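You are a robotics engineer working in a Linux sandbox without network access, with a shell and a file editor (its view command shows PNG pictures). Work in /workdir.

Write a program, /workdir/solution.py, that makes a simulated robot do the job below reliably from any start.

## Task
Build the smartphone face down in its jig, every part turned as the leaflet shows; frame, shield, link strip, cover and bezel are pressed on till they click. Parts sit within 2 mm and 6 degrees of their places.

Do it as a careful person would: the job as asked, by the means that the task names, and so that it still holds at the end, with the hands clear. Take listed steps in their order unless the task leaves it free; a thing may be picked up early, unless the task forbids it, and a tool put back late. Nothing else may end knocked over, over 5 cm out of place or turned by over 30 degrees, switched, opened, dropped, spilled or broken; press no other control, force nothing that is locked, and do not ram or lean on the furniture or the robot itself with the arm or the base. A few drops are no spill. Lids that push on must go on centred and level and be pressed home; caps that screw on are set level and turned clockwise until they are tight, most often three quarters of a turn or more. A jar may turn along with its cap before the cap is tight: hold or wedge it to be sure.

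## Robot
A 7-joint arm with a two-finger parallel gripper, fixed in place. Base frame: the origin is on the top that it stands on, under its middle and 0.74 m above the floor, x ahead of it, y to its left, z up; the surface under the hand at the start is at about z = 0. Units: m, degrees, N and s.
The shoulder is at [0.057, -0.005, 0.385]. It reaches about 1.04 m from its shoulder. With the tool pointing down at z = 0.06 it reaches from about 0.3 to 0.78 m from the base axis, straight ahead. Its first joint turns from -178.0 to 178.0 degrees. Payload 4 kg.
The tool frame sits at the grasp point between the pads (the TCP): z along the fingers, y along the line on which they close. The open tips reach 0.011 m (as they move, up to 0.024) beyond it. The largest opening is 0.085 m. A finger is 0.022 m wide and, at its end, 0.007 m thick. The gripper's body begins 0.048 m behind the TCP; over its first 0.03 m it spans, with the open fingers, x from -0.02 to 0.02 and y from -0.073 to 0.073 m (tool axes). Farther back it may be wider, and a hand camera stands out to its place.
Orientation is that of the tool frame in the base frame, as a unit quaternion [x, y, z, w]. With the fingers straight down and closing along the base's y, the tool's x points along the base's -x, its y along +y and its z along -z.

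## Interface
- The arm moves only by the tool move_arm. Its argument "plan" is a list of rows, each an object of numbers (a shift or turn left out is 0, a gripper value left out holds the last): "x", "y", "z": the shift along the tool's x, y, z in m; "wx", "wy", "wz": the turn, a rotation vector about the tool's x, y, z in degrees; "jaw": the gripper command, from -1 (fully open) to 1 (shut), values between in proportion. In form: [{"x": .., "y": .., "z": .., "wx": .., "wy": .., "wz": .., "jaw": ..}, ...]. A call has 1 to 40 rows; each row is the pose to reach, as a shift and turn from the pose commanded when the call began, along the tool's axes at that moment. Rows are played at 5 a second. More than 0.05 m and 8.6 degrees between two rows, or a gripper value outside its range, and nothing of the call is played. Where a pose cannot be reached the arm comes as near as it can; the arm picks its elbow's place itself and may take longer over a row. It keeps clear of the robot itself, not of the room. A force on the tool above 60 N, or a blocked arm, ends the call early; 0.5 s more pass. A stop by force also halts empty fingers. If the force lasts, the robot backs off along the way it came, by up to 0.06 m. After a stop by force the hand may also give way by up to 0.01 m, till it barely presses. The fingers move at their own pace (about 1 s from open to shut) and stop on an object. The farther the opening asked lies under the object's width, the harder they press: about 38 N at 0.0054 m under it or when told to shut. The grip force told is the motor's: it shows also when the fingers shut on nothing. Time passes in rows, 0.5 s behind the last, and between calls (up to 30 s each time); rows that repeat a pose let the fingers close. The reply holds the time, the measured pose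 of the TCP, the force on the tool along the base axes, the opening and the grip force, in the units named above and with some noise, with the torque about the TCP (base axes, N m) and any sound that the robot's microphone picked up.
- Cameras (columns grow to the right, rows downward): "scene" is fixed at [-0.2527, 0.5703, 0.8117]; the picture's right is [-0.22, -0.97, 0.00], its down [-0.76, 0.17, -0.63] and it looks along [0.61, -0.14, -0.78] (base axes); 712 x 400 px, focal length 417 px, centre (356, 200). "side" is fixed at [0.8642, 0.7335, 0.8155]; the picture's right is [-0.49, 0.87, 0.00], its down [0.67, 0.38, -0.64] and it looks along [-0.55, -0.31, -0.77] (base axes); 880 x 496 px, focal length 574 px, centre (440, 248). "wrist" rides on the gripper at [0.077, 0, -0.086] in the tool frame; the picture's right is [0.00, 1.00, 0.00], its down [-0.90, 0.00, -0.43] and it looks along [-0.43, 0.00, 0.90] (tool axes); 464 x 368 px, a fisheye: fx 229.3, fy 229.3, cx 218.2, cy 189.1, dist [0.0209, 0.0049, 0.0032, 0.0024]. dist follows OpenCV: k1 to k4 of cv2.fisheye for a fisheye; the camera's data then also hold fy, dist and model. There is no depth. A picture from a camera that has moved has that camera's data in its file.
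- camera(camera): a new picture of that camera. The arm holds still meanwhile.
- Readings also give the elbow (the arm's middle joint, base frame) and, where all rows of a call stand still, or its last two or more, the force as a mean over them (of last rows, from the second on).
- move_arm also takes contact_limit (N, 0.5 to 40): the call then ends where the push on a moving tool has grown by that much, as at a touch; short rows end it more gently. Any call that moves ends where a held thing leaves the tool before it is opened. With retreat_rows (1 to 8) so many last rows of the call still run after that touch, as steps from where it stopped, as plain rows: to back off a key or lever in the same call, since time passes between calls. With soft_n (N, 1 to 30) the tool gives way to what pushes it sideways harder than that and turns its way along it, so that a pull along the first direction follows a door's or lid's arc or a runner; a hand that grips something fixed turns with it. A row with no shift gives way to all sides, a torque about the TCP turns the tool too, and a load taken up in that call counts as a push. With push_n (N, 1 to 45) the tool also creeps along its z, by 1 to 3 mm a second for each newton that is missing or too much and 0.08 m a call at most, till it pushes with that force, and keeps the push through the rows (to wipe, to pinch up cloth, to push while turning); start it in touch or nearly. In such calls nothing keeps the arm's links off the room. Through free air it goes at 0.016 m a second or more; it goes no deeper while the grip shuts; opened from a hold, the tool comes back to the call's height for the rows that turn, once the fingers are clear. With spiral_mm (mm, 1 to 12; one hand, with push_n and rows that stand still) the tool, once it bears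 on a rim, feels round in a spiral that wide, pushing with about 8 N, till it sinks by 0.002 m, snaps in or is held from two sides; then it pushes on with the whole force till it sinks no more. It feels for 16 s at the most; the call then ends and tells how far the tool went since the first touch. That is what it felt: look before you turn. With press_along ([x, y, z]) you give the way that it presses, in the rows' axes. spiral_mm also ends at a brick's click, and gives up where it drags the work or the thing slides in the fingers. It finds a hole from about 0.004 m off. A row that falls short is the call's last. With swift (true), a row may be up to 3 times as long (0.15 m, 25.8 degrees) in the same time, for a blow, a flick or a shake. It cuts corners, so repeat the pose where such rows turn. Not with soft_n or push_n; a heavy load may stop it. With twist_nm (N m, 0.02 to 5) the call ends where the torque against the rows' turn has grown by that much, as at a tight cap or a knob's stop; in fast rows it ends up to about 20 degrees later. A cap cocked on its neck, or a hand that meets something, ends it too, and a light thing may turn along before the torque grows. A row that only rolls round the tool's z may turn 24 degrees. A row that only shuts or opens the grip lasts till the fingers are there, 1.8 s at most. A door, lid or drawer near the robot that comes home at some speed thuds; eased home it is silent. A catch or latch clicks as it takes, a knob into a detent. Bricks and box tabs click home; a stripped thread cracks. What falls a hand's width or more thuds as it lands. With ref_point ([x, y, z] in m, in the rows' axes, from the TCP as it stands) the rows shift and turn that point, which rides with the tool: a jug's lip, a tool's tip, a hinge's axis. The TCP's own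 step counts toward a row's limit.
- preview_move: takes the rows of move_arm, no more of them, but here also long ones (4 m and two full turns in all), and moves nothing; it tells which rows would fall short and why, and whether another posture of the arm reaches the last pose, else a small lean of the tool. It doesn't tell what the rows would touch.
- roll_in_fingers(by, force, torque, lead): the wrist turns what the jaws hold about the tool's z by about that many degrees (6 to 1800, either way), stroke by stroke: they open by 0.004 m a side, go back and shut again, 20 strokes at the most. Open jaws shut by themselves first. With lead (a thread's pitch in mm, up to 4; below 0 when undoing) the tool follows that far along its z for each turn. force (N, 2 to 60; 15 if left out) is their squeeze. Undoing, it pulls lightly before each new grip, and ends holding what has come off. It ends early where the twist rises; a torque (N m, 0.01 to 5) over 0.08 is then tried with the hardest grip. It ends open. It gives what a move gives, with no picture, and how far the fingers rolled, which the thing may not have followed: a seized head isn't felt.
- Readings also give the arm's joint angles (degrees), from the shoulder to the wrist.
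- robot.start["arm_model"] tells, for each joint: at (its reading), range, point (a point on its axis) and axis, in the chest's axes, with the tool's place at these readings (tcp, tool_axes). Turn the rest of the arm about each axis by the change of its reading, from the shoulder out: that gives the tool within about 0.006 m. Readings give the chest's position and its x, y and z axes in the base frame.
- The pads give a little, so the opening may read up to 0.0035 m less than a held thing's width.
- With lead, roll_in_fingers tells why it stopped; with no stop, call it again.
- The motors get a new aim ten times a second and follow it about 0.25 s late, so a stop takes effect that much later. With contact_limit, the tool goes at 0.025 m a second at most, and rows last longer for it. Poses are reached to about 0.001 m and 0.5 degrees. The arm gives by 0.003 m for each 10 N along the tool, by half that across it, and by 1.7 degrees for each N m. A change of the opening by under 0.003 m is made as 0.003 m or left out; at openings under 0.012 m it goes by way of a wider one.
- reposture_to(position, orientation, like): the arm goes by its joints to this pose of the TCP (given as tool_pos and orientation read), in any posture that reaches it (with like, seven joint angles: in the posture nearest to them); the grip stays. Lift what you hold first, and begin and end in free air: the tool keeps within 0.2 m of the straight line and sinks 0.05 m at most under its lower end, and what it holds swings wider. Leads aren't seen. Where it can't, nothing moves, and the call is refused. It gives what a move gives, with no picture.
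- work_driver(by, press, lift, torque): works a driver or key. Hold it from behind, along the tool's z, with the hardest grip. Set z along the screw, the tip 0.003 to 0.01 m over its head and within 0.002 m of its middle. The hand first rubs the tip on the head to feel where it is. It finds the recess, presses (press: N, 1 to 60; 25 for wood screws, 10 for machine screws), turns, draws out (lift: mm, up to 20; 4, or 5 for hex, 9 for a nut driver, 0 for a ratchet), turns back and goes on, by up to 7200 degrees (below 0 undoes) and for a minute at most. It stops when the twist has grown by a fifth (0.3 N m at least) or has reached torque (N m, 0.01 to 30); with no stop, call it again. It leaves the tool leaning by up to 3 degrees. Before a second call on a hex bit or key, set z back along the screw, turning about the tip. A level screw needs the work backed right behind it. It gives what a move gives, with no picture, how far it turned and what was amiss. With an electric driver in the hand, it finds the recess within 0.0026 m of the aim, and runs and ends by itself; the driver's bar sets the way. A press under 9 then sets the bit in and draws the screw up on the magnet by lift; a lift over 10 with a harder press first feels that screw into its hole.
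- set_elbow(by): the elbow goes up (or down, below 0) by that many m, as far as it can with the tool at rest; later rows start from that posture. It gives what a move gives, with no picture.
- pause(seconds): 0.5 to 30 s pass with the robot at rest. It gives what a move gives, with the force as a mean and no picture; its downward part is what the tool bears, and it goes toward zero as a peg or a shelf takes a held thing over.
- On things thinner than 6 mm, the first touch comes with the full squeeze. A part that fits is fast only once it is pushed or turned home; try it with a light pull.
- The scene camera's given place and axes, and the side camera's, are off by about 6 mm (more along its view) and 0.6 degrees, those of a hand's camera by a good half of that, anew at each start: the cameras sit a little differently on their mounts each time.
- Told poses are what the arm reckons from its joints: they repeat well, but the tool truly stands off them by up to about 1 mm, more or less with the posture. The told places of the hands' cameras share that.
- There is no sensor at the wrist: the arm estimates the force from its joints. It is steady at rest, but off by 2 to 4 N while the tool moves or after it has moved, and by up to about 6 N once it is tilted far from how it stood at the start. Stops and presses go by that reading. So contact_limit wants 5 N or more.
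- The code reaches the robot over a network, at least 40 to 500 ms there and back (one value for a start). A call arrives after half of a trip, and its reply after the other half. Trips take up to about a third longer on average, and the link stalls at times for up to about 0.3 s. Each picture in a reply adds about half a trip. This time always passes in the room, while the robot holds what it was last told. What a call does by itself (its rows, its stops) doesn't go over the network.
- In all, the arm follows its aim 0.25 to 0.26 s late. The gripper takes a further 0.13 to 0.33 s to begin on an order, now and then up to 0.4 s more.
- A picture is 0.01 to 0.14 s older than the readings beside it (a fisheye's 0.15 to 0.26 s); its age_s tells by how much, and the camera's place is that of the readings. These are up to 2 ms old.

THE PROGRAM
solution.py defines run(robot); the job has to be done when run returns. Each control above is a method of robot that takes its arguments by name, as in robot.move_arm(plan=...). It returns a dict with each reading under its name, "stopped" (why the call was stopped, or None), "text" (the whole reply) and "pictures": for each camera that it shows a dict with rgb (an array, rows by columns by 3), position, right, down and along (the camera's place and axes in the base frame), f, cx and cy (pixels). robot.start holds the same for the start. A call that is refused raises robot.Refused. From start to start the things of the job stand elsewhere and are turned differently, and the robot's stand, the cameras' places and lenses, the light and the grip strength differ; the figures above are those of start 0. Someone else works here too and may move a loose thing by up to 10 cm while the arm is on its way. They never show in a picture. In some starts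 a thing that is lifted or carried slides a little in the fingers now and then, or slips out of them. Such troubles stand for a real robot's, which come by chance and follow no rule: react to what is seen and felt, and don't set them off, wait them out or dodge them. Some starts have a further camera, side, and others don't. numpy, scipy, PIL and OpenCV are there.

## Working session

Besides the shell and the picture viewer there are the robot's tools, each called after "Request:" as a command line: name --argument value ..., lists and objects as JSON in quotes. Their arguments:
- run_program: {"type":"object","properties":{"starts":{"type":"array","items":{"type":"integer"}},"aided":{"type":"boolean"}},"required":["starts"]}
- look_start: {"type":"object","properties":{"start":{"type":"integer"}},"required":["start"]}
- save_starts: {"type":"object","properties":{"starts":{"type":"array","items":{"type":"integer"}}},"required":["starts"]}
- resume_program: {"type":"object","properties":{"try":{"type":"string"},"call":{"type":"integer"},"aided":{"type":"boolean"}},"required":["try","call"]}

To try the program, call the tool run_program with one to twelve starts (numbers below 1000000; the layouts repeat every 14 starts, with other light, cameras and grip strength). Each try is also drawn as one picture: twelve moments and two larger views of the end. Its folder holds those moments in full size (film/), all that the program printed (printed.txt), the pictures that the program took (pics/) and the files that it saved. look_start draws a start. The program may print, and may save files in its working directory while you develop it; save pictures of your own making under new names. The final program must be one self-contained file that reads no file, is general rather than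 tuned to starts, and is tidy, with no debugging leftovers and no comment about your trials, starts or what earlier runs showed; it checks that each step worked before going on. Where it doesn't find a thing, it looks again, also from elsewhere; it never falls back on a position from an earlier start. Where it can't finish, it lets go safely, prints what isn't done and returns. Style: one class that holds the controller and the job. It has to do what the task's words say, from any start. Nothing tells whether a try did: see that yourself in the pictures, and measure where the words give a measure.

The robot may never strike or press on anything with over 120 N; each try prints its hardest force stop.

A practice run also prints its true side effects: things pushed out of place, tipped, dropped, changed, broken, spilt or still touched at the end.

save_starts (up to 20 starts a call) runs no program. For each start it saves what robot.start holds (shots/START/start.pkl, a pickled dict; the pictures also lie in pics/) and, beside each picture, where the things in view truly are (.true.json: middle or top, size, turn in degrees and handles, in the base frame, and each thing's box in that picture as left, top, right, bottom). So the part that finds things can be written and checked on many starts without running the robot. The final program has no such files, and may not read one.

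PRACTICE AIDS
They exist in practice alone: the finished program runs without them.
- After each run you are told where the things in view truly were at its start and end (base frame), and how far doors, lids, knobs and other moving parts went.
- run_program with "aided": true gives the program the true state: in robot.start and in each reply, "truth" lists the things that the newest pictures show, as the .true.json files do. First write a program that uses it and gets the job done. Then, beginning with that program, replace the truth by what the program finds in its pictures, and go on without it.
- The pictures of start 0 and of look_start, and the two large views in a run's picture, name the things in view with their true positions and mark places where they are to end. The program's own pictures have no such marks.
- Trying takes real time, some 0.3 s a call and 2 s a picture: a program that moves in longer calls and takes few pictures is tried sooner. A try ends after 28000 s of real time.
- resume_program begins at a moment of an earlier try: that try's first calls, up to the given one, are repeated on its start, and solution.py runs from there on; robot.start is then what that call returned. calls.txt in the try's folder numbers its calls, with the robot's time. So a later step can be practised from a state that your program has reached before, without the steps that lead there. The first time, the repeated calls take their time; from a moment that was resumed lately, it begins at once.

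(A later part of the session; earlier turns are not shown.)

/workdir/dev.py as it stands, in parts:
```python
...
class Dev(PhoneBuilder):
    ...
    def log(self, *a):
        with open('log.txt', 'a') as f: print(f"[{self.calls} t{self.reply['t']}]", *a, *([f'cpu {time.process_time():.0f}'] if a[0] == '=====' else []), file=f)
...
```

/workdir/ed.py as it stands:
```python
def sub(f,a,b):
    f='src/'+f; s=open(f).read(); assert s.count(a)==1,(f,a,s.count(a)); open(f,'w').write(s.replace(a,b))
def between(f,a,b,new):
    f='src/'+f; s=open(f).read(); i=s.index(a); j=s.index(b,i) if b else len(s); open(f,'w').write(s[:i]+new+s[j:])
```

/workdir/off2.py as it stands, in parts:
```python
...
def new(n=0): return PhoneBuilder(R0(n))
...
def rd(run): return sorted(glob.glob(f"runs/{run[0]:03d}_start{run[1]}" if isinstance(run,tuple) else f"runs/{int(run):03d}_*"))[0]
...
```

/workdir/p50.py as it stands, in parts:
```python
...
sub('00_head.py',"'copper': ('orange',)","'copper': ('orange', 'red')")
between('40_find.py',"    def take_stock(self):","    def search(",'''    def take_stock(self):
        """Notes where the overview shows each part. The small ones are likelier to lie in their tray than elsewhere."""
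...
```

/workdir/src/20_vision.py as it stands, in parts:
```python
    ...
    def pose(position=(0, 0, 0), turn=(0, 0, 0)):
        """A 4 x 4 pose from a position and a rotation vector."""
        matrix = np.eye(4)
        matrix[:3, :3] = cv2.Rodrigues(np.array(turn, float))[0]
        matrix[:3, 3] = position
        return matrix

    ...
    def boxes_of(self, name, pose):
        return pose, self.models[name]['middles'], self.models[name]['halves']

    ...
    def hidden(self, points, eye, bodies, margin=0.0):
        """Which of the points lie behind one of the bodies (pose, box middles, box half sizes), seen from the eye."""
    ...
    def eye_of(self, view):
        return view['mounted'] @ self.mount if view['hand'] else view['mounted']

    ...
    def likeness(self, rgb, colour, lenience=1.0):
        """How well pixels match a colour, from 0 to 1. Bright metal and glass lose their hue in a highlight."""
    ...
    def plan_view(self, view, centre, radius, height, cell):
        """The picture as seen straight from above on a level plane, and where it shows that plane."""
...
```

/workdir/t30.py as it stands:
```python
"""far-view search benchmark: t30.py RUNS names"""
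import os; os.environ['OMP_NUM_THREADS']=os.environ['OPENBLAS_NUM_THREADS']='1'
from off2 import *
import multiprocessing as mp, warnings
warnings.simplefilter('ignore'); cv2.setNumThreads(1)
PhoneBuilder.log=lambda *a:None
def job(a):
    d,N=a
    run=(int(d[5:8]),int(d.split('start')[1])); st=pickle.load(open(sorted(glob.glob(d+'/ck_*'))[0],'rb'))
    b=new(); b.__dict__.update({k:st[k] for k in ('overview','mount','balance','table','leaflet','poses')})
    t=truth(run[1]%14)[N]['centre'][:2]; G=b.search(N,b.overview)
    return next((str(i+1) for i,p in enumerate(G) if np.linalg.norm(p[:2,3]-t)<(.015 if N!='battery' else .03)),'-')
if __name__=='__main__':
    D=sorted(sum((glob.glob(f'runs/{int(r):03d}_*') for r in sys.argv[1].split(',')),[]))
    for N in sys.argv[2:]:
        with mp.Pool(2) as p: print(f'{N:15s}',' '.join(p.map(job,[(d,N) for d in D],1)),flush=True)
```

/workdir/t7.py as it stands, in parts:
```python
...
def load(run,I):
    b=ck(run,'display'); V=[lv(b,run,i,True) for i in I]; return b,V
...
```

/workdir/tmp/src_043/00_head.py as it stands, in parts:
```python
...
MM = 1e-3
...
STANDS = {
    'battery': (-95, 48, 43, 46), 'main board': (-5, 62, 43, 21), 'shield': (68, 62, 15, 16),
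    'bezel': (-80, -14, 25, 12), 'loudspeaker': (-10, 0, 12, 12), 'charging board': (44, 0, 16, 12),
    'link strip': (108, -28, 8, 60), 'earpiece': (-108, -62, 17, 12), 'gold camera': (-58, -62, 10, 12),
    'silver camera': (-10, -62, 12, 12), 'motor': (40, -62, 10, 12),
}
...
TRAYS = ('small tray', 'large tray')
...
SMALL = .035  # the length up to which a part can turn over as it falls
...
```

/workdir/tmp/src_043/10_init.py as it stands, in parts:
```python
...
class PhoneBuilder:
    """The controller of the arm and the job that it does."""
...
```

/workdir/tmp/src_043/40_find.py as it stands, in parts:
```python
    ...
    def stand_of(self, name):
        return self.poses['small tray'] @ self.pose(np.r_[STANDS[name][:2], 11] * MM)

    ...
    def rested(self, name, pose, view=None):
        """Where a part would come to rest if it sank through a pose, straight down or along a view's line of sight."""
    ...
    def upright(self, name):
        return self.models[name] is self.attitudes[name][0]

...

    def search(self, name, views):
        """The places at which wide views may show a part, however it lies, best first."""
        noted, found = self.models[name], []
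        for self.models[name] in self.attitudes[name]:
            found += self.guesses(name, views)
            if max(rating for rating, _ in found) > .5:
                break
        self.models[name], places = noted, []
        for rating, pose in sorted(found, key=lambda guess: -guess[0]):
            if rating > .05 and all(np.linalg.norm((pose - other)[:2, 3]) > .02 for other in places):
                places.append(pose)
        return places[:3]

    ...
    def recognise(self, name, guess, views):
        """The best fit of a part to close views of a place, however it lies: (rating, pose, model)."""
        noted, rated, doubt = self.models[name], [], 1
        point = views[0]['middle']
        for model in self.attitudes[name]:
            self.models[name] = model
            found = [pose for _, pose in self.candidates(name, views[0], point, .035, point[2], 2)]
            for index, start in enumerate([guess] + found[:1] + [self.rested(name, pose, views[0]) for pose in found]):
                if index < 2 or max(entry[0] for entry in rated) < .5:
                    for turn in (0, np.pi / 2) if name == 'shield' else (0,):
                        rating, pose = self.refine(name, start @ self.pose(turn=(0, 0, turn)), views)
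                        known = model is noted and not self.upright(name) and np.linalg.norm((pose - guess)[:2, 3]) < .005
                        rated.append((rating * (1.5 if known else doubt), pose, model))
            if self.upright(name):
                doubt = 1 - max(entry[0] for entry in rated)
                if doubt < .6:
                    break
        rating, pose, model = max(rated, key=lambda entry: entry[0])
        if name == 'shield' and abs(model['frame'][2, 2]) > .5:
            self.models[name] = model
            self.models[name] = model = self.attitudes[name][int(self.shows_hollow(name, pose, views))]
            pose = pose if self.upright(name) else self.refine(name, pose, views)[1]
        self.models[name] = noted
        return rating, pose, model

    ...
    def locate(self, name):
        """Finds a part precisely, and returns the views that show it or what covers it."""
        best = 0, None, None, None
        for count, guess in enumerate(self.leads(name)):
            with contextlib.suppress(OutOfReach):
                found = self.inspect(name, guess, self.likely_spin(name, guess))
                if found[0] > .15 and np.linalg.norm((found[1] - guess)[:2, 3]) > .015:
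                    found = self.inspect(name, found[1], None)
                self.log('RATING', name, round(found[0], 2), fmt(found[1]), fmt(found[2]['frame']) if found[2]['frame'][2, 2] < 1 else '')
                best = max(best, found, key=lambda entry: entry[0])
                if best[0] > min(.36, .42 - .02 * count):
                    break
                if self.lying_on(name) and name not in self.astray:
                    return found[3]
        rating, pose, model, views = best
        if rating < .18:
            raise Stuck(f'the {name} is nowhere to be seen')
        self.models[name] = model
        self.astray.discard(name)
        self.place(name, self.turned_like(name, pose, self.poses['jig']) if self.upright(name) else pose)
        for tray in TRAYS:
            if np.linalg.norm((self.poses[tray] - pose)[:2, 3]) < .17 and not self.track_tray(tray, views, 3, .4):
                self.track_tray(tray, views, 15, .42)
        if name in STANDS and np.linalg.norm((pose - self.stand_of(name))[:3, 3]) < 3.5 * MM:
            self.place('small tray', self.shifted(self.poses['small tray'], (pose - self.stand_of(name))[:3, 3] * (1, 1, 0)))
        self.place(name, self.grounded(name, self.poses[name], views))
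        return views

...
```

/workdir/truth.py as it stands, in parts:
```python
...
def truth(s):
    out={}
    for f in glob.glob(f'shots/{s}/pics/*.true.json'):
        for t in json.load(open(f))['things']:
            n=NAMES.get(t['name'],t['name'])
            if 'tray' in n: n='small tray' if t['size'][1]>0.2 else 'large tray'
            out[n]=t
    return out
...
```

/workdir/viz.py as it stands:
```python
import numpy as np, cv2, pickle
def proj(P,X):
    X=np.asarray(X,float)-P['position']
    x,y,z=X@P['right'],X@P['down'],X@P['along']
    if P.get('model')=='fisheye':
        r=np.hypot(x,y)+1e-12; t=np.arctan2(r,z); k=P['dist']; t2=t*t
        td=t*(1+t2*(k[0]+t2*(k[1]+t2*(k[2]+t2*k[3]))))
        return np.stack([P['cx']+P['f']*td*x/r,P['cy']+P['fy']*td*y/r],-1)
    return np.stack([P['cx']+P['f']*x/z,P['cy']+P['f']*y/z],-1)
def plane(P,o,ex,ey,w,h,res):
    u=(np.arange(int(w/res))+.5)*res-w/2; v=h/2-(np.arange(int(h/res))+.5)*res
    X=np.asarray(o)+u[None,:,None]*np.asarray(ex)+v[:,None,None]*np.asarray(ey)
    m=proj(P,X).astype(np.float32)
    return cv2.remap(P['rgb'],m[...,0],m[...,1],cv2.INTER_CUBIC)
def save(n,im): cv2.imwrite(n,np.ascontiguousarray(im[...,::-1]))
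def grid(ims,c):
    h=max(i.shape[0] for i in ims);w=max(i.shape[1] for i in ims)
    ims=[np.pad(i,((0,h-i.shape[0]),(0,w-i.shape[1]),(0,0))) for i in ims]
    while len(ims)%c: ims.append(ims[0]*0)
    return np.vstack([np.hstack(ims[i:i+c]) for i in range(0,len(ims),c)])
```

View /workdir/tmp/a.png

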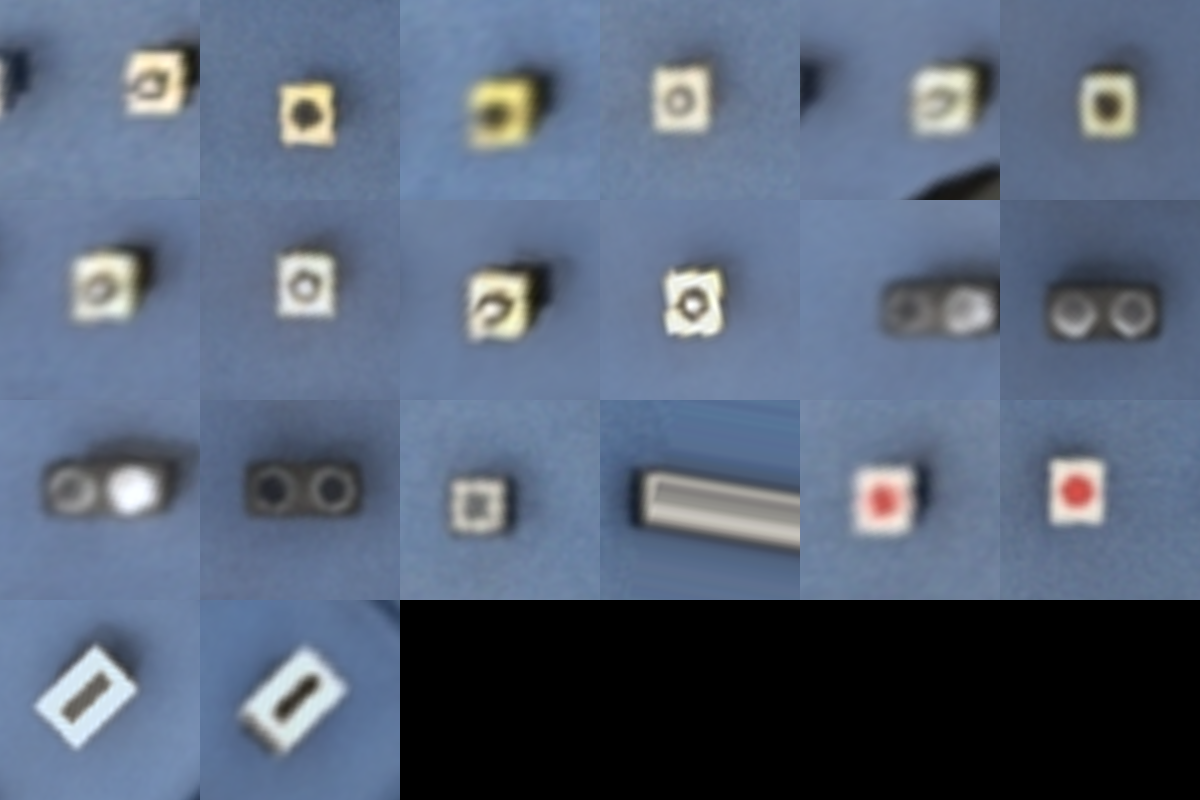

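```bash
cd /workdir && cat > p52.py <<'EOF'
from ed import *
sub('40_find.py',"    def search(self, name, views):",'''    def strays(self, name, views):
        """Where something of a part's size shows on a tray or the table, and nothing else is noted: (rating, pose)."""
        others = [self.boxes_of(other, pose) for other, pose in self.poses.items() if other not in TRAYS + (name,)]
        cell, size = 2 * MM, self.models[name]['size'][:2]
        core, surroundings = int(.8 * size.min() / cell) | 1, int((size.max() + .03) / cell) | 1
        for view in views:
            rgb, seen, points = self.plan_view(view, view['middle'], .2, self.table, cell)
            known = self.hidden(points.reshape(-1, 3), self.eye_of(view)[:3, 3], others, 3 * MM).reshape(seen.shape)
            foreign = (1 - np.maximum(self.likeness(rgb, 'tray', 1.2), self.likeness(rgb, 'table', 1.2))) * ~known
            excess = np.maximum(cv2.blur(np.where(seen, foreign, .2), (surroundings,) * 2) - 1.5 * size.prod() / (surroundings * cell) ** 2, 0)
            score = cv2.blur(foreign * seen, (core,) * 2) - 4 * excess
            best = np.unravel_index(score.argmax(), score.shape)
            yield score[best], self.rested(name, self.pose(points[best] - (0, 0, self.models[name]['size'][2] / 2)), view)

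    def search(self, name, views):''')
EOF
python3 p52.py; cat > t32.py <<'EOF'
import os; os.environ['OMP_NUM_THREADS']=os.environ['OPENBLAS_NUM_THREADS']='1'
from off2 import *
import multiprocessing as mp, warnings
warnings.simplefilter('ignore'); cv2.setNumThreads(1)
PhoneBuilder.log=lambda *a:None
def job(a):
    d,N=a
    run=(int(d[5:8]),int(d.split('start')[1])); st=pickle.load(open(sorted(glob.glob(d+'/ck_*'))[0],'rb'))
    b=new(); b.__dict__.update({k:st[k] for k in ('overview','mount','balance','table','leaflet','poses')})
    t=truth(run[1]%14)[N]['centre'][:2]; G=list(b.strays(N,b.overview))
    ok=[np.linalg.norm(p[:2,3]-t)<(.015 if b.models[N]['size'].max()<SMALL else .035) for _,p in G]
    return '%3d/%-3d'%(100*max([r for (r,_),o in zip(G,ok) if o]+[0]),100*max([r for (r,_),o in zip(G,ok) if not o]+[0]))
if __name__=='__main__':
    D=sorted(sum((glob.glob(f'runs/{int(r):03d}_*') for r in sys.argv[1].split(',')),[]))
    for N in sys.argv[2:]:
        with mp.Pool(2) as p: print(f'{N:15s}',' '.join(p.map(job,[(d,N) for d in D],1)),flush=True)
EOF
time python3 t32.py 43 bezel loudspeaker motor 'charging board' 'silver camera' 'gold camera' earpiece shield 'link strip' battery 'main board'
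```

```text
bezel            47/88   77/46   82/62   80/61   83/37   83/69   83/42   73/86   84/82   84/44   80/78    0/99 
loudspeaker      86/80   61/46   68/62   77/61   82/37   79/69   81/32   80/41   83/64   79/44   68/71   83/62 
motor            89/63   54/45   79/62   70/54   96/37   89/69   84/48   84/36    0/56    0/44   81/42   76/53 
charging board    0/83   79/46   76/62   75/61   70/37   63/69   68/43   55/78   80/77   67/44   76/78   71/81 
silver camera     0/80    0/46    0/62    0/61   84/37   84/69   60/32   80/40    0/64   44/44    0/70   79/60 
gold camera       0/71    0/45    0/62    0/53   87/37   88/69   52/32   83/36    0/55   38/44   43/61   80/52 
earpiece         51/84   75/46   68/62   67/61   87/37   79/69   81/45   63/80   78/78   73/44   75/78   86/83 
shield           92/42   99/47   96/68   92/41   88/37   99/52   93/38   90/59   92/72   77/34   88/67   91/82 
link strip       99/89   96/55   99/64   99/54   99/37   98/69   99/44   99/47    0/91   52/44   98/58   99/99 
battery          75/90   83/77   89/82   88/78   85/88   88/84   88/86   87/89   85/81   85/76   84/89   84/86 
main board        0/91   86/79    0/85    0/95   84/68   82/72   78/71   83/73    0/89   78/76   77/62    0/95 
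real	1m24.886s
user	2m39.364s
sys	0m6.555s
```

```bash
cd /workdir && cat > t33.py <<'EOF'
from off2 import *
ims=[]
for a in sys.argv[1:]:
    r,s,name=a.split(':'); run=(int(r),int(s)); st=pickle.load(open(sorted(glob.glob(rd(run)+'/ck_*'))[0],'rb'))
    self=b=new(); b.__dict__.update({k:st[k] for k in ('overview','mount','balance','table','leaflet','poses')})
    others = [self.boxes_of(other, pose) for other, pose in self.poses.items() if other not in TRAYS + (name,)]
    A=[];B=[]
    for view,(sc,p) in zip(b.overview,b.strays(name,b.overview)):
        rgb, seen, points = self.plan_view(view, view['middle'], .2, self.table, .002)
        known = self.hidden(points.reshape(-1, 3), self.eye_of(view)[:3, 3], others, 3 * MM).reshape(seen.shape)
        foreign = (1 - np.maximum(self.likeness(rgb, 'tray', 1.2), self.likeness(rgb, 'table', 1.2)))
        im=np.clip(rgb,0,255).astype(np.uint8).copy(); f=np.dstack([foreign*255*~known,foreign*255*~known*seen,np.where(known,160,foreign*255*seen)]).astype(np.uint8)
        c=tuple(((p[:2,3]-points[0,0,:2])/.002).astype(int).tolist()); cv2.circle(im,c,9,(255,0,0),1); cv2.putText(im,'%.2f'%sc,(2,14),0,.5,(255,255,0))
        A.append(cv2.resize(im,None,fx=1.4,fy=1.4));B.append(cv2.resize(f,None,fx=1.4,fy=1.4))
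    while len(A)<5: A.append(A[0]*0);B.append(A[0]*0)
    ims+=A+B
save('tmp/a.png',grid(ims,5))
EOF
python3 t33.py "43:138:gold camera" "43:146:gold camera"
```

```text
(no output)
```

View /workdir/tmp/a.png

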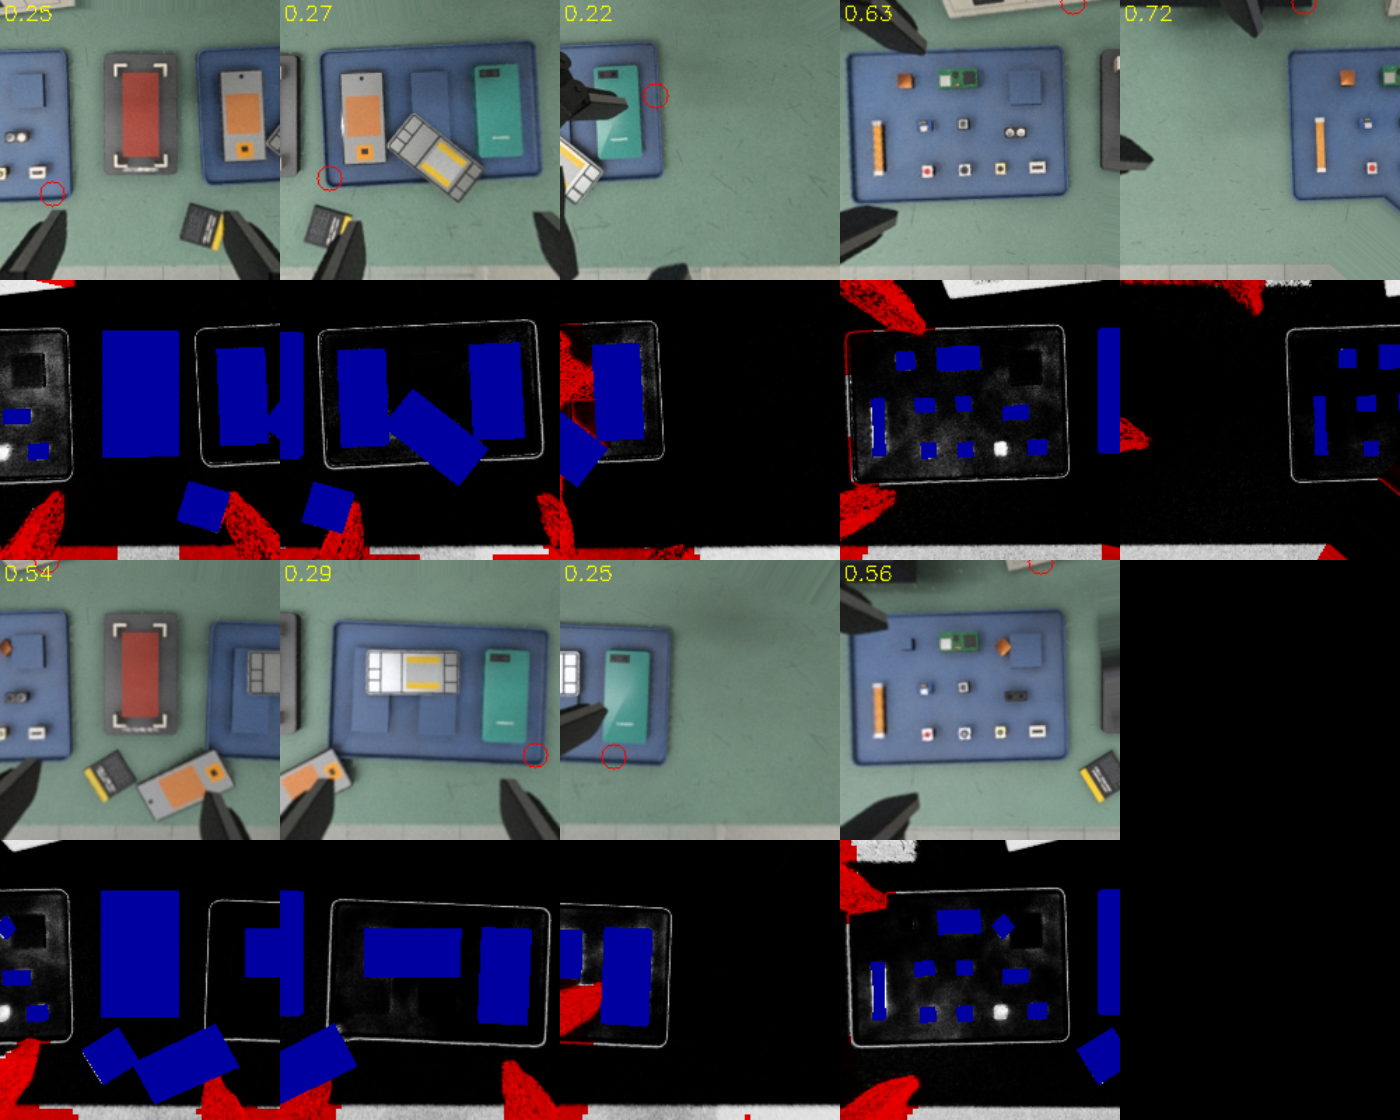

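```bash
cd /workdir && cat > p53.py <<'EOF'
from ed import *
between('40_find.py',"    def strays(self, name, views):","    def search(self, name, views):",'''    def strays(self, name, views):
        """Poses at which something about as large as a part shows on a tray or the table, where nothing else is noted."""
        others = [self.boxes_of(other, pose) for other, pose in self.poses.items() if other not in TRAYS + (name,)]
        cell, size = 2 * MM, self.attitudes[name][0]['size']
        for view in views:
            rgb, seen, points = self.plan_view(view, view['middle'], .2, self.table, cell)
            known = self.hidden(points.reshape(-1, 3), self.eye_of(view)[:3, 3], others, 3 * MM).reshape(seen.shape)
            bare = np.maximum(self.likeness(rgb, 'tray', 1.2), self.likeness(rgb, 'table', 1.2)) > .4
            seen[[0, -1]] = seen[:, [0, -1]] = False
            count, labels = cv2.connectedComponents(cv2.morphologyEx(np.uint8(~bare & ~known), cv2.MORPH_OPEN, np.ones((3, 3))) | ~seen)
            for blob in (labels == label for label in range(1, count)):
                if seen[blob].all() and .3 < blob.sum() * cell ** 2 / size[:2].prod() < 2.5:
                    yield self.rested(name, self.pose(points[blob].mean(0) - (0, 0, size[2] / 2)), view)

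''')
EOF
python3 p53.py; sed -i "s/G=list(b.strays(N,b.overview))/G=[(1,p) for p in b.strays(N,b.overview)]/; s#return '%3d/%-3d'.*#return '%d/%d'%(sum(ok),len(ok)-sum(ok))#" t32.py
time python3 t32.py 43,42 bezel loudspeaker motor 'charging board' 'silver camera' 'gold camera' earpiece shield 'link strip' battery 'main board'
```

```text
bezel           2/2 2/1 2/1 2/0 2/1 2/0 2/0 2/0 2/1 2/2 2/1 1/0 2/0 1/1 2/0 2/0 1/0 2/0 2/1 2/0 2/0 2/0 2/0 1/2
loudspeaker     1/0 1/0 1/4 1/2 2/1 1/1 1/0 3/0 1/2 2/1 2/1 2/2 1/0 1/3 1/1 1/0 1/0 1/1 3/2 1/0 1/0 1/0 2/0 2/1
motor           2/0 2/1 2/5 1/2 2/1 2/1 2/0 2/0 1/3 1/1 1/1 2/2 2/0 2/3 2/2 1/0 2/0 2/1 2/2 1/0 1/0 1/0 2/0 1/1
charging board  1/2 1/1 0/2 0/0 1/1 0/1 0/0 1/0 1/1 1/2 1/1 0/2 1/0 2/1 1/0 1/0 0/0 0/0 0/1 1/0 1/0 0/0 0/0 0/2
silver camera   2/0 1/1 1/4 1/2 2/1 1/1 1/0 1/0 1/1 1/1 1/1 1/2 1/0 1/3 1/1 1/0 2/0 1/1 1/2 2/0 1/0 1/0 1/0 1/1
gold camera     1/0 1/1 1/5 1/2 2/1 1/1 1/0 2/0 1/3 1/1 2/1 1/2 1/0 1/3 1/2 1/0 1/0 1/1 2/3 1/0 1/0 1/0 2/0 1/1
earpiece        2/2 2/1 1/2 2/0 2/1 2/1 2/0 2/0 2/1 2/2 2/1 2/2 2/0 2/1 1/0 2/0 1/0 2/0 2/1 2/0 2/0 2/0 2/0 2/2
shield          2/0 1/1 2/1 2/0 2/1 2/1 2/0 1/0 1/1 2/0 1/1 1/1 2/0 2/1 2/0 2/0 2/0 2/0 2/1 2/0 1/0 1/0 2/0 2/0
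link strip      2/2 2/0 1/0 2/0 2/0 2/0 2/0 2/0 1/1 2/2 2/0 2/1 2/0 2/0 1/0 2/2 2/0 2/0 2/0 2/0 1/0 1/0 2/0 2/2
battery         0/0 1/0 0/0 2/0 0/0 0/0 1/0 1/0 0/0 0/0 2/0 2/0 0/0 1/0 0/0 1/0 0/0 0/0 1/0 1/0 1/0 0/0 0/0 0/0
main board      1/2 1/0 1/0 1/0 1/0 1/0 1/0 1/0 1/0 1/1 1/0 1/0 1/0 1/0 1/0 1/2 1/0 1/0 1/0 1/0 1/0 2/0 1/0 1/1
real	3m5.057s
user	5m48.119s
sys	0m11.632s
```

```bash
cd /workdir && cat > p54.py <<'EOF'
from ed import *
sub('40_find.py',"""                if seen[blob].all() and .3 < blob.sum() * cell ** 2 / size[:2].prod() < 2.5:
                    yield self.rested(name, self.pose(points[blob].mean(0) - (0, 0, size[2] / 2)), view)
""","""                mismatch = abs(np.log(blob.sum() * cell ** 2 / (1.2 * size[:2].prod())))
                if seen[blob].all() and mismatch < 1.3:
                    yield .4 - .15 * mismatch, self.rested(name, self.pose(points[blob].mean(0) - (0, 0, size[2] / 2)), view)
""")
sub('40_find.py',"Poses at which something about as large as a part shows on a tray or the table, where nothing else is noted.","Where something about as large as a part shows on a tray or the table, and nothing else is noted: (rating, pose).")
sub('40_find.py',"""        noted, found = self.models[name], []
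        for self.models[name] in self.attitudes[name]:""","""        noted, found = self.models[name], list(self.strays(name, views))
        for self.models[name] in self.attitudes[name]:""")
sub('40_find.py',"return places[:3]","return places[:4]")
EOF
python3 p54.py; time python3 t30.py 43 bezel loudspeaker motor 'gold camera' earpiece shield battery
```

```text
bezel           1 1 2 2 2 2 1 1 1 1 2 1
loudspeaker     1 1 1 2 1 1 1 1 1 1 1 1
motor           1 - 2 2 1 1 1 1 3 1 1 2
gold camera     1 2 1 1 1 2 1 1 2 3 1 1
earpiece        1 1 1 3 1 2 1 1 1 1 1 1
shield          1 1 1 1 1 1 1 1 1 1 2 1
battery         1 1 1 1 1 1 1 1 1 2 1 1
real	3m7.447s
user	5m44.890s
sys	0m5.940s
```

```bash
cd /workdir && cat > p55.py <<'EOF'
from ed import *
sub('40_find.py',"""        noted, found = self.models[name], list(self.strays(name, views))
""","""        noted, found, strays = self.models[name], [], list(self.strays(name, views))
""")
sub('40_find.py',"""        self.models[name], places = noted, []
        for rating, pose in sorted(found, key=lambda guess: -guess[0]):""","""        self.models[name], places = noted, []
        found = [(rating + .3 * any(np.linalg.norm((pose - other)[:2, 3]) < .012 for _, other in strays), pose) for rating, pose in found]
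        for rating, pose in sorted(found + strays, key=lambda guess: -guess[0]):""")
sub('40_find.py',"min(.36, .42 - .02 * count)","min(.36, .42 - .012 * count)")
sub('40_find.py',"""                        rated.append((rating * (1.5 if known else doubt), pose, model))
""","""                        stowed = self.upright(name) and name in STANDS and np.linalg.norm((pose - self.stand_of(name))[:3, 3]) < .004
                        rated.append((rating * (1.5 if known else 1.3 if stowed else doubt), pose, model))
""")
EOF
python3 p55.py; grep -h "MISFIT battery" runs/04[23]*/log.txt runs/037*/log.txt | cut -d' ' -f5- | sort -t'e' -k2 -n | awk '{print $NF, $0}' | sort -n | cut -d' ' -f2- | tail -14; echo; grep -v refused runs/043_start146/log.txt | awk -F'[][ ]' '$2>=425 && $2<=545' | cut -c1-150 | grep -v "changed by" | head -40
```

```text
[-0.02, -0.32, 0.44] [-0.4, 1.0, -1.4] rise 1.57
[-0.16, 0.12, 0.85] [-0.1, -0.2, -1.4] rise 1.59
[-0.1, 0.09, 0.74] [-0.2, 0.6, -1.4] rise 1.71
[-0.18, -0.19, 0.06] [-0.7, 2.8, -0.8] rise 1.72
[0.16, -0.28, 0.59] [-0.3, 1.6, -1.5] rise 2.05
[0.02, -0.25, 0.67] [0.1, -1.1, -2.0] rise 2.13
[5.68, -0.03, 0.84] [0.2, -2.6, 0.3] rise 2.2
[0.23, 2.33, 0.66] [-0.1, -0.0, 3.3] rise 2.27
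[0.16, -0.43, 0.63] [-0.4, 1.9, -1.6] rise 2.29
[-0.11, -0.06, 1.27] [-0.2, 1.6, -2.0] rise 2.98
[-0.01, -0.18, 1.12] [-0.1, -0.9, -3.1] rise 3.0
[0.06, -0.3, 1.31] [-0.1, -0.3, -3.7] rise 3.2
[0.01, -0.23, 1.28] [-0.3, -1.1, -3.6] rise 3.51
[-0.04, 0.11, 1.46] [-0.1, 2.4, -2.5] rise 3.73

[425 t478.0] above rim 2.5 drop 1.2 [0.24, 0.13, 4.34] [-0.1, 0.2, -0.1]
[430 t485.5] down [-0.46, -0.12, 2.54] [-0.1, 0.2, -0.2] [-0.93  1.78  5.49]
[433 t491.1] down [-0.46, 0.09, 2.54] [-0.2, 0.2, -0.2] [-0.86  1.93  6.33]
[436 t496.6] down [-0.46, -0.11, 2.54] [-0.2, 0.2, -0.2] [-0.8   2.78  6.37]
[439 t502.1] down [-0.37, -1.01, 2.34] [-0.2, 0.2, -0.2] [-0.55  1.24  6.06]
[449 t512.8] RATING gold camera 0.55 [388.3, 252.81, 25.93] [-179.3, 12.9, 2.0] 
[452 t515.3] MISFIT gold camera [-1.57, -0.47, 1.11] [0.6, 11.9, 1.0] rise 2.54
[452 t515.3] MEND gold camera 0
[453 t517.7] SLIDE gold camera [-2.8 -0.9 -0. ] -1 [386.85, 252.79, 56.08] [-89.3, 0.0, 0.0]
[457 t528.9] slid [0.55, 1.98, -1.1] [0.3, 0.2, -0.3] [-1.7  0.9  6. ]
[468 t541.5] RATING gold camera 0.63 [387.89, 252.84, 26.47] [179.5, 6.9, -2.9] 
[472 t545.0] MISFIT gold camera [-1.06, -0.89, 0.66] [-0.5, 6.7, -3.3] rise 1.81
[472 t545.0] MEND gold camera 1
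[473 t547.4] SLIDE gold camera [-3.6 -3.  -0. ] 0 [386.99, 252.26, 56.31] [-90.1, 0.0, 0.0]
[477 t554.5] slid [0.26, -0.24, -0.7] [-0.1, 0.1, -0.2] [-1.1  0.5  1. ]
[488 t566.3] RATING gold camera 0.63 [387.87, 252.91, 26.36] [-0.4, -6.3, 3.0] 
[492 t569.0] MISFIT gold camera [-1.06, -0.95, 0.65] [-0.4, 6.6, -3.9] rise 1.87
[492 t569.0] MEND gold camera 2
[492 t569.0] PLAN gold camera [387.74, 252.81, 26.02] [179.8, 6.6, -3.9] hold [-4.41, 0.0, 28.12] [180.0, 10.0, 0.0] cost 5.7147 width 0.0146 bite 0.0
[496 t580.1] last look [-0.43, -0.39, 0.0] [1.2, -0.0, 0.0] 0.7599148776982483
[498 t583.4] at grip [0.21, -0.18, 0.18] [0.1, -0.1, -0.1]
[499 t584.5] closed [0.21, -0.18, 0.18] [0.1, -0.1, -0.1] 0.0147 16.0 [-1.56  1.19  0.95]
[504 t589.2]    grip [-0.04, -0.21, -0.01] [0.2, 0.4, 0.0] 0.47 9
[507 t592.0]    grip [0.1, 0.14, 0.0] [0.1, 0.6, 0.0] 0.51 1
[508 t593.4] above rim 2.5 drop 1.6 [0.03, -0.12, 3.22] [0.1, 0.0, 0.2]
[509 t595.5] down [-0.27, -0.18, 1.62] [0.1, 0.0, 0.1] [-1.96 -1.14  4.97]
[519 t606.0] RATING gold camera 0.56 [387.69, 253.68, 26.28] [178.7, 10.2, -10.8] 
[522 t608.6] MISFIT gold camera [-0.49, -1.21, 1.04] [-1.5, 8.1, -11.1] rise 3.32
[522 t608.6] MEND gold camera 3
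[523 t611.0] SLIDE gold camera [-2.8 -7.  -0. ] 1 [386.72, 252.21, 55.94] [-90.5, 0.0, 0.0]
[527 t623.1] slid [2.82, 1.19, -1.3] [-0.1, 0.3, -0.2] [-0.3  3.   5.8]
[538 t634.9] RATING gold camera 0.65 [385.72, 252.19, 25.05] [179.9, -0.0, -0.0] 
[542 t637.6] MISFIT gold camera [0.5, -0.46, -0.15] [0.0, -1.4, -3.2] rise 0.42
[542 t637.6] ===== earpiece cpu 47
```

```bash
cd /workdir && grep -v refused runs/043_start148/log.txt | awk -F'[][ ]' '$2>=661 && $2<=686' | cut -c1-150; awk '$1>=700 && $1<=712' runs/043_start148/trace.txt | cut -c1-190; cat sh.py; python3 sh.py 43:148 673 699 702 718 721 727
```

```text
[661 t894.4] hollow [0.01 0.01 0.   0.   0.   0.   0.01 0.  ]
[661 t894.4] RATING shield 1.02 [501.49, -2.05, 36.09] [129.5, 0.0, 0.0] 
[661 t894.4] MISFIT shield [0.11, 0.16, 0.53] [-1.3, 0.5, 0.2] rise 0.65
[665 t908.2]   ! move_arm stopped in row 39: the force on the tool changed by as much as was asked; the commanded pose now lies on the row's line, as 
[665 t908.2] pressed shield [-2.52, 3.34, 1.81] [-0.2, -0.1, -0.4] [-0.2  1.2  5.1]
[668 t912.7] ===== link strip cpu 66
[676 t919.9] RATING main board 0.68 [494.91, 9.85, 30.32] [131.5, 0.0, -0.0] 
[676 t919.9] BOARD [-2.4 -1.4  0.6] [ 3.   1.  -3.4]
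[684 t934.0] RATING link strip 0.76 [278.57, 290.32, 11.08] [135.1, 0.0, -0.0] 
[686 t934.0] carry link strip 0.2 hardness 0 shove None
[686 t934.0] PLAN link strip [278.57, 290.32, 11.06] [135.1, 0.0, -0.0] hold [0.0, 0.0, 21.6] [90.0, 0.0, 0.0] cost 0.1795 width 0.0100 bite 0.0019
700 954.4 move_arm 4 {} [525.0, 38.0, 62.4] [-138.3, -0.1, -0.0] w 0.0099 18.2 F [0.79, 1.01, 0.0] q [4.6, 50.5, 0.1, 102.6, -0.1, 27.0, 37.3] None []
701 955.5 pause 0 {'seconds': 0.5} [525.1, 38.0, 62.7] [-138.3, 0.0, -0.0] w 0.0099 18.4 F [0.84, 0.99, 0.04] q [4.6, 50.5, 0.1, 102.6, -0.1, 27.0, 37.3] None []
703 957.0 move_arm 3 {} [525.1, 38.1, 61.6] [-138.3, 0.7, 0.0] w 0.0099 18.1 F [0.46, 0.7, 0.2] q [4.0, 50.4, -0.4, 103.2, -0.2, 25.8, 37.7] None []
704 958.4 move_arm 4 {} [525.1, 38.0, 60.5] [-138.3, 0.7, 0.0] w 0.0099 17.4 F [0.42, 0.57, 0.86] q [4.0, 50.6, -0.4, 103.2, -0.2, 25.7, 37.7] None []
705 960.4 move_arm 7 {'contact_limit': 6} [525.5, 38.3, 58.3] [-138.3, 0.6, -0.0] w 0.0099 17.8 F [1.51, 2.28, 1.22] q [4.0, 50.9, -0.4, 103.1, -0.2, 25.5, 37.7] None []
706 961.5 move_arm 1 {} [525.5, 38.3, 58.3] [-138.3, 0.6, -0.0] w 0.0139 0.1 F [1.5, 2.26, 1.25] q [4.0, 50.9, -0.4, 103.1, -0.2, 25.5, 37.7] None []
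707 962.7 move_arm 3 {} [524.9, 38.1, 65.9] [-138.3, 0.7, 0.0] w 0.0145 0.0 F [1.7, 1.1, -0.7] q [4.0, 49.9, -0.4, 103.3, -0.2, 26.3, 37.6] None []
708 963.6 move_arm 1 {} [524.9, 38.3, 72.4] [-138.3, 0.7, 0.0] w 0.0145 0.0 F [1.0, -0.1, -1.0] q [4.0, 49.1, -0.4, 103.3, -0.1, 27.1, 37.6] None []
709 965.4 move_arm 1 {} [524.9, 38.3, 72.1] [-138.3, 0.6, -0.0] w 0.0851 0.0 F [1.01, -0.13, -1.01] q [4.0, 49.1, -0.4, 103.3, -0.1, 27.1, 37.6] None []
710 967.0 reposture_to 0 {} [440.9, 16.6, 76.9] [-139.8, 0.0, -0.1] w 0.0851 0.1 F [0.2, 0.5, 0.0] q [2.0, 43.9, -0.3, 119.6, 0.5, 16.5, 37.6] None []
711 968.1 pause 0 {'seconds': 0.5} [441.6, 16.8, 76.9] [-139.8, 0.0, -0.1] w 0.0851 0.1 F [0.7, 0.7, -0.31] q [2.0, 44.0, -0.3, 119.4, 0.5, 16.7, 37.5] None []
"""sh.py run ids... : raw wrist pictures side by side"""
from off2 import *
run=sys.argv[1]; run=tuple(map(int,run.split(':'))) if ':' in run else int(run)
ims=[]
for i in map(int,sys.argv[2:]):
    im=cv2.resize(raw(run,i)['picture']['rgb'],None,fx=1.4,fy=1.4,interpolation=cv2.INTER_CUBIC); cv2.putText(im,str(i),(5,25),0,.8,(255,255,0),2); ims.append(im)
save('tmp/a.png',grid(ims,min(3,len(ims))))
```

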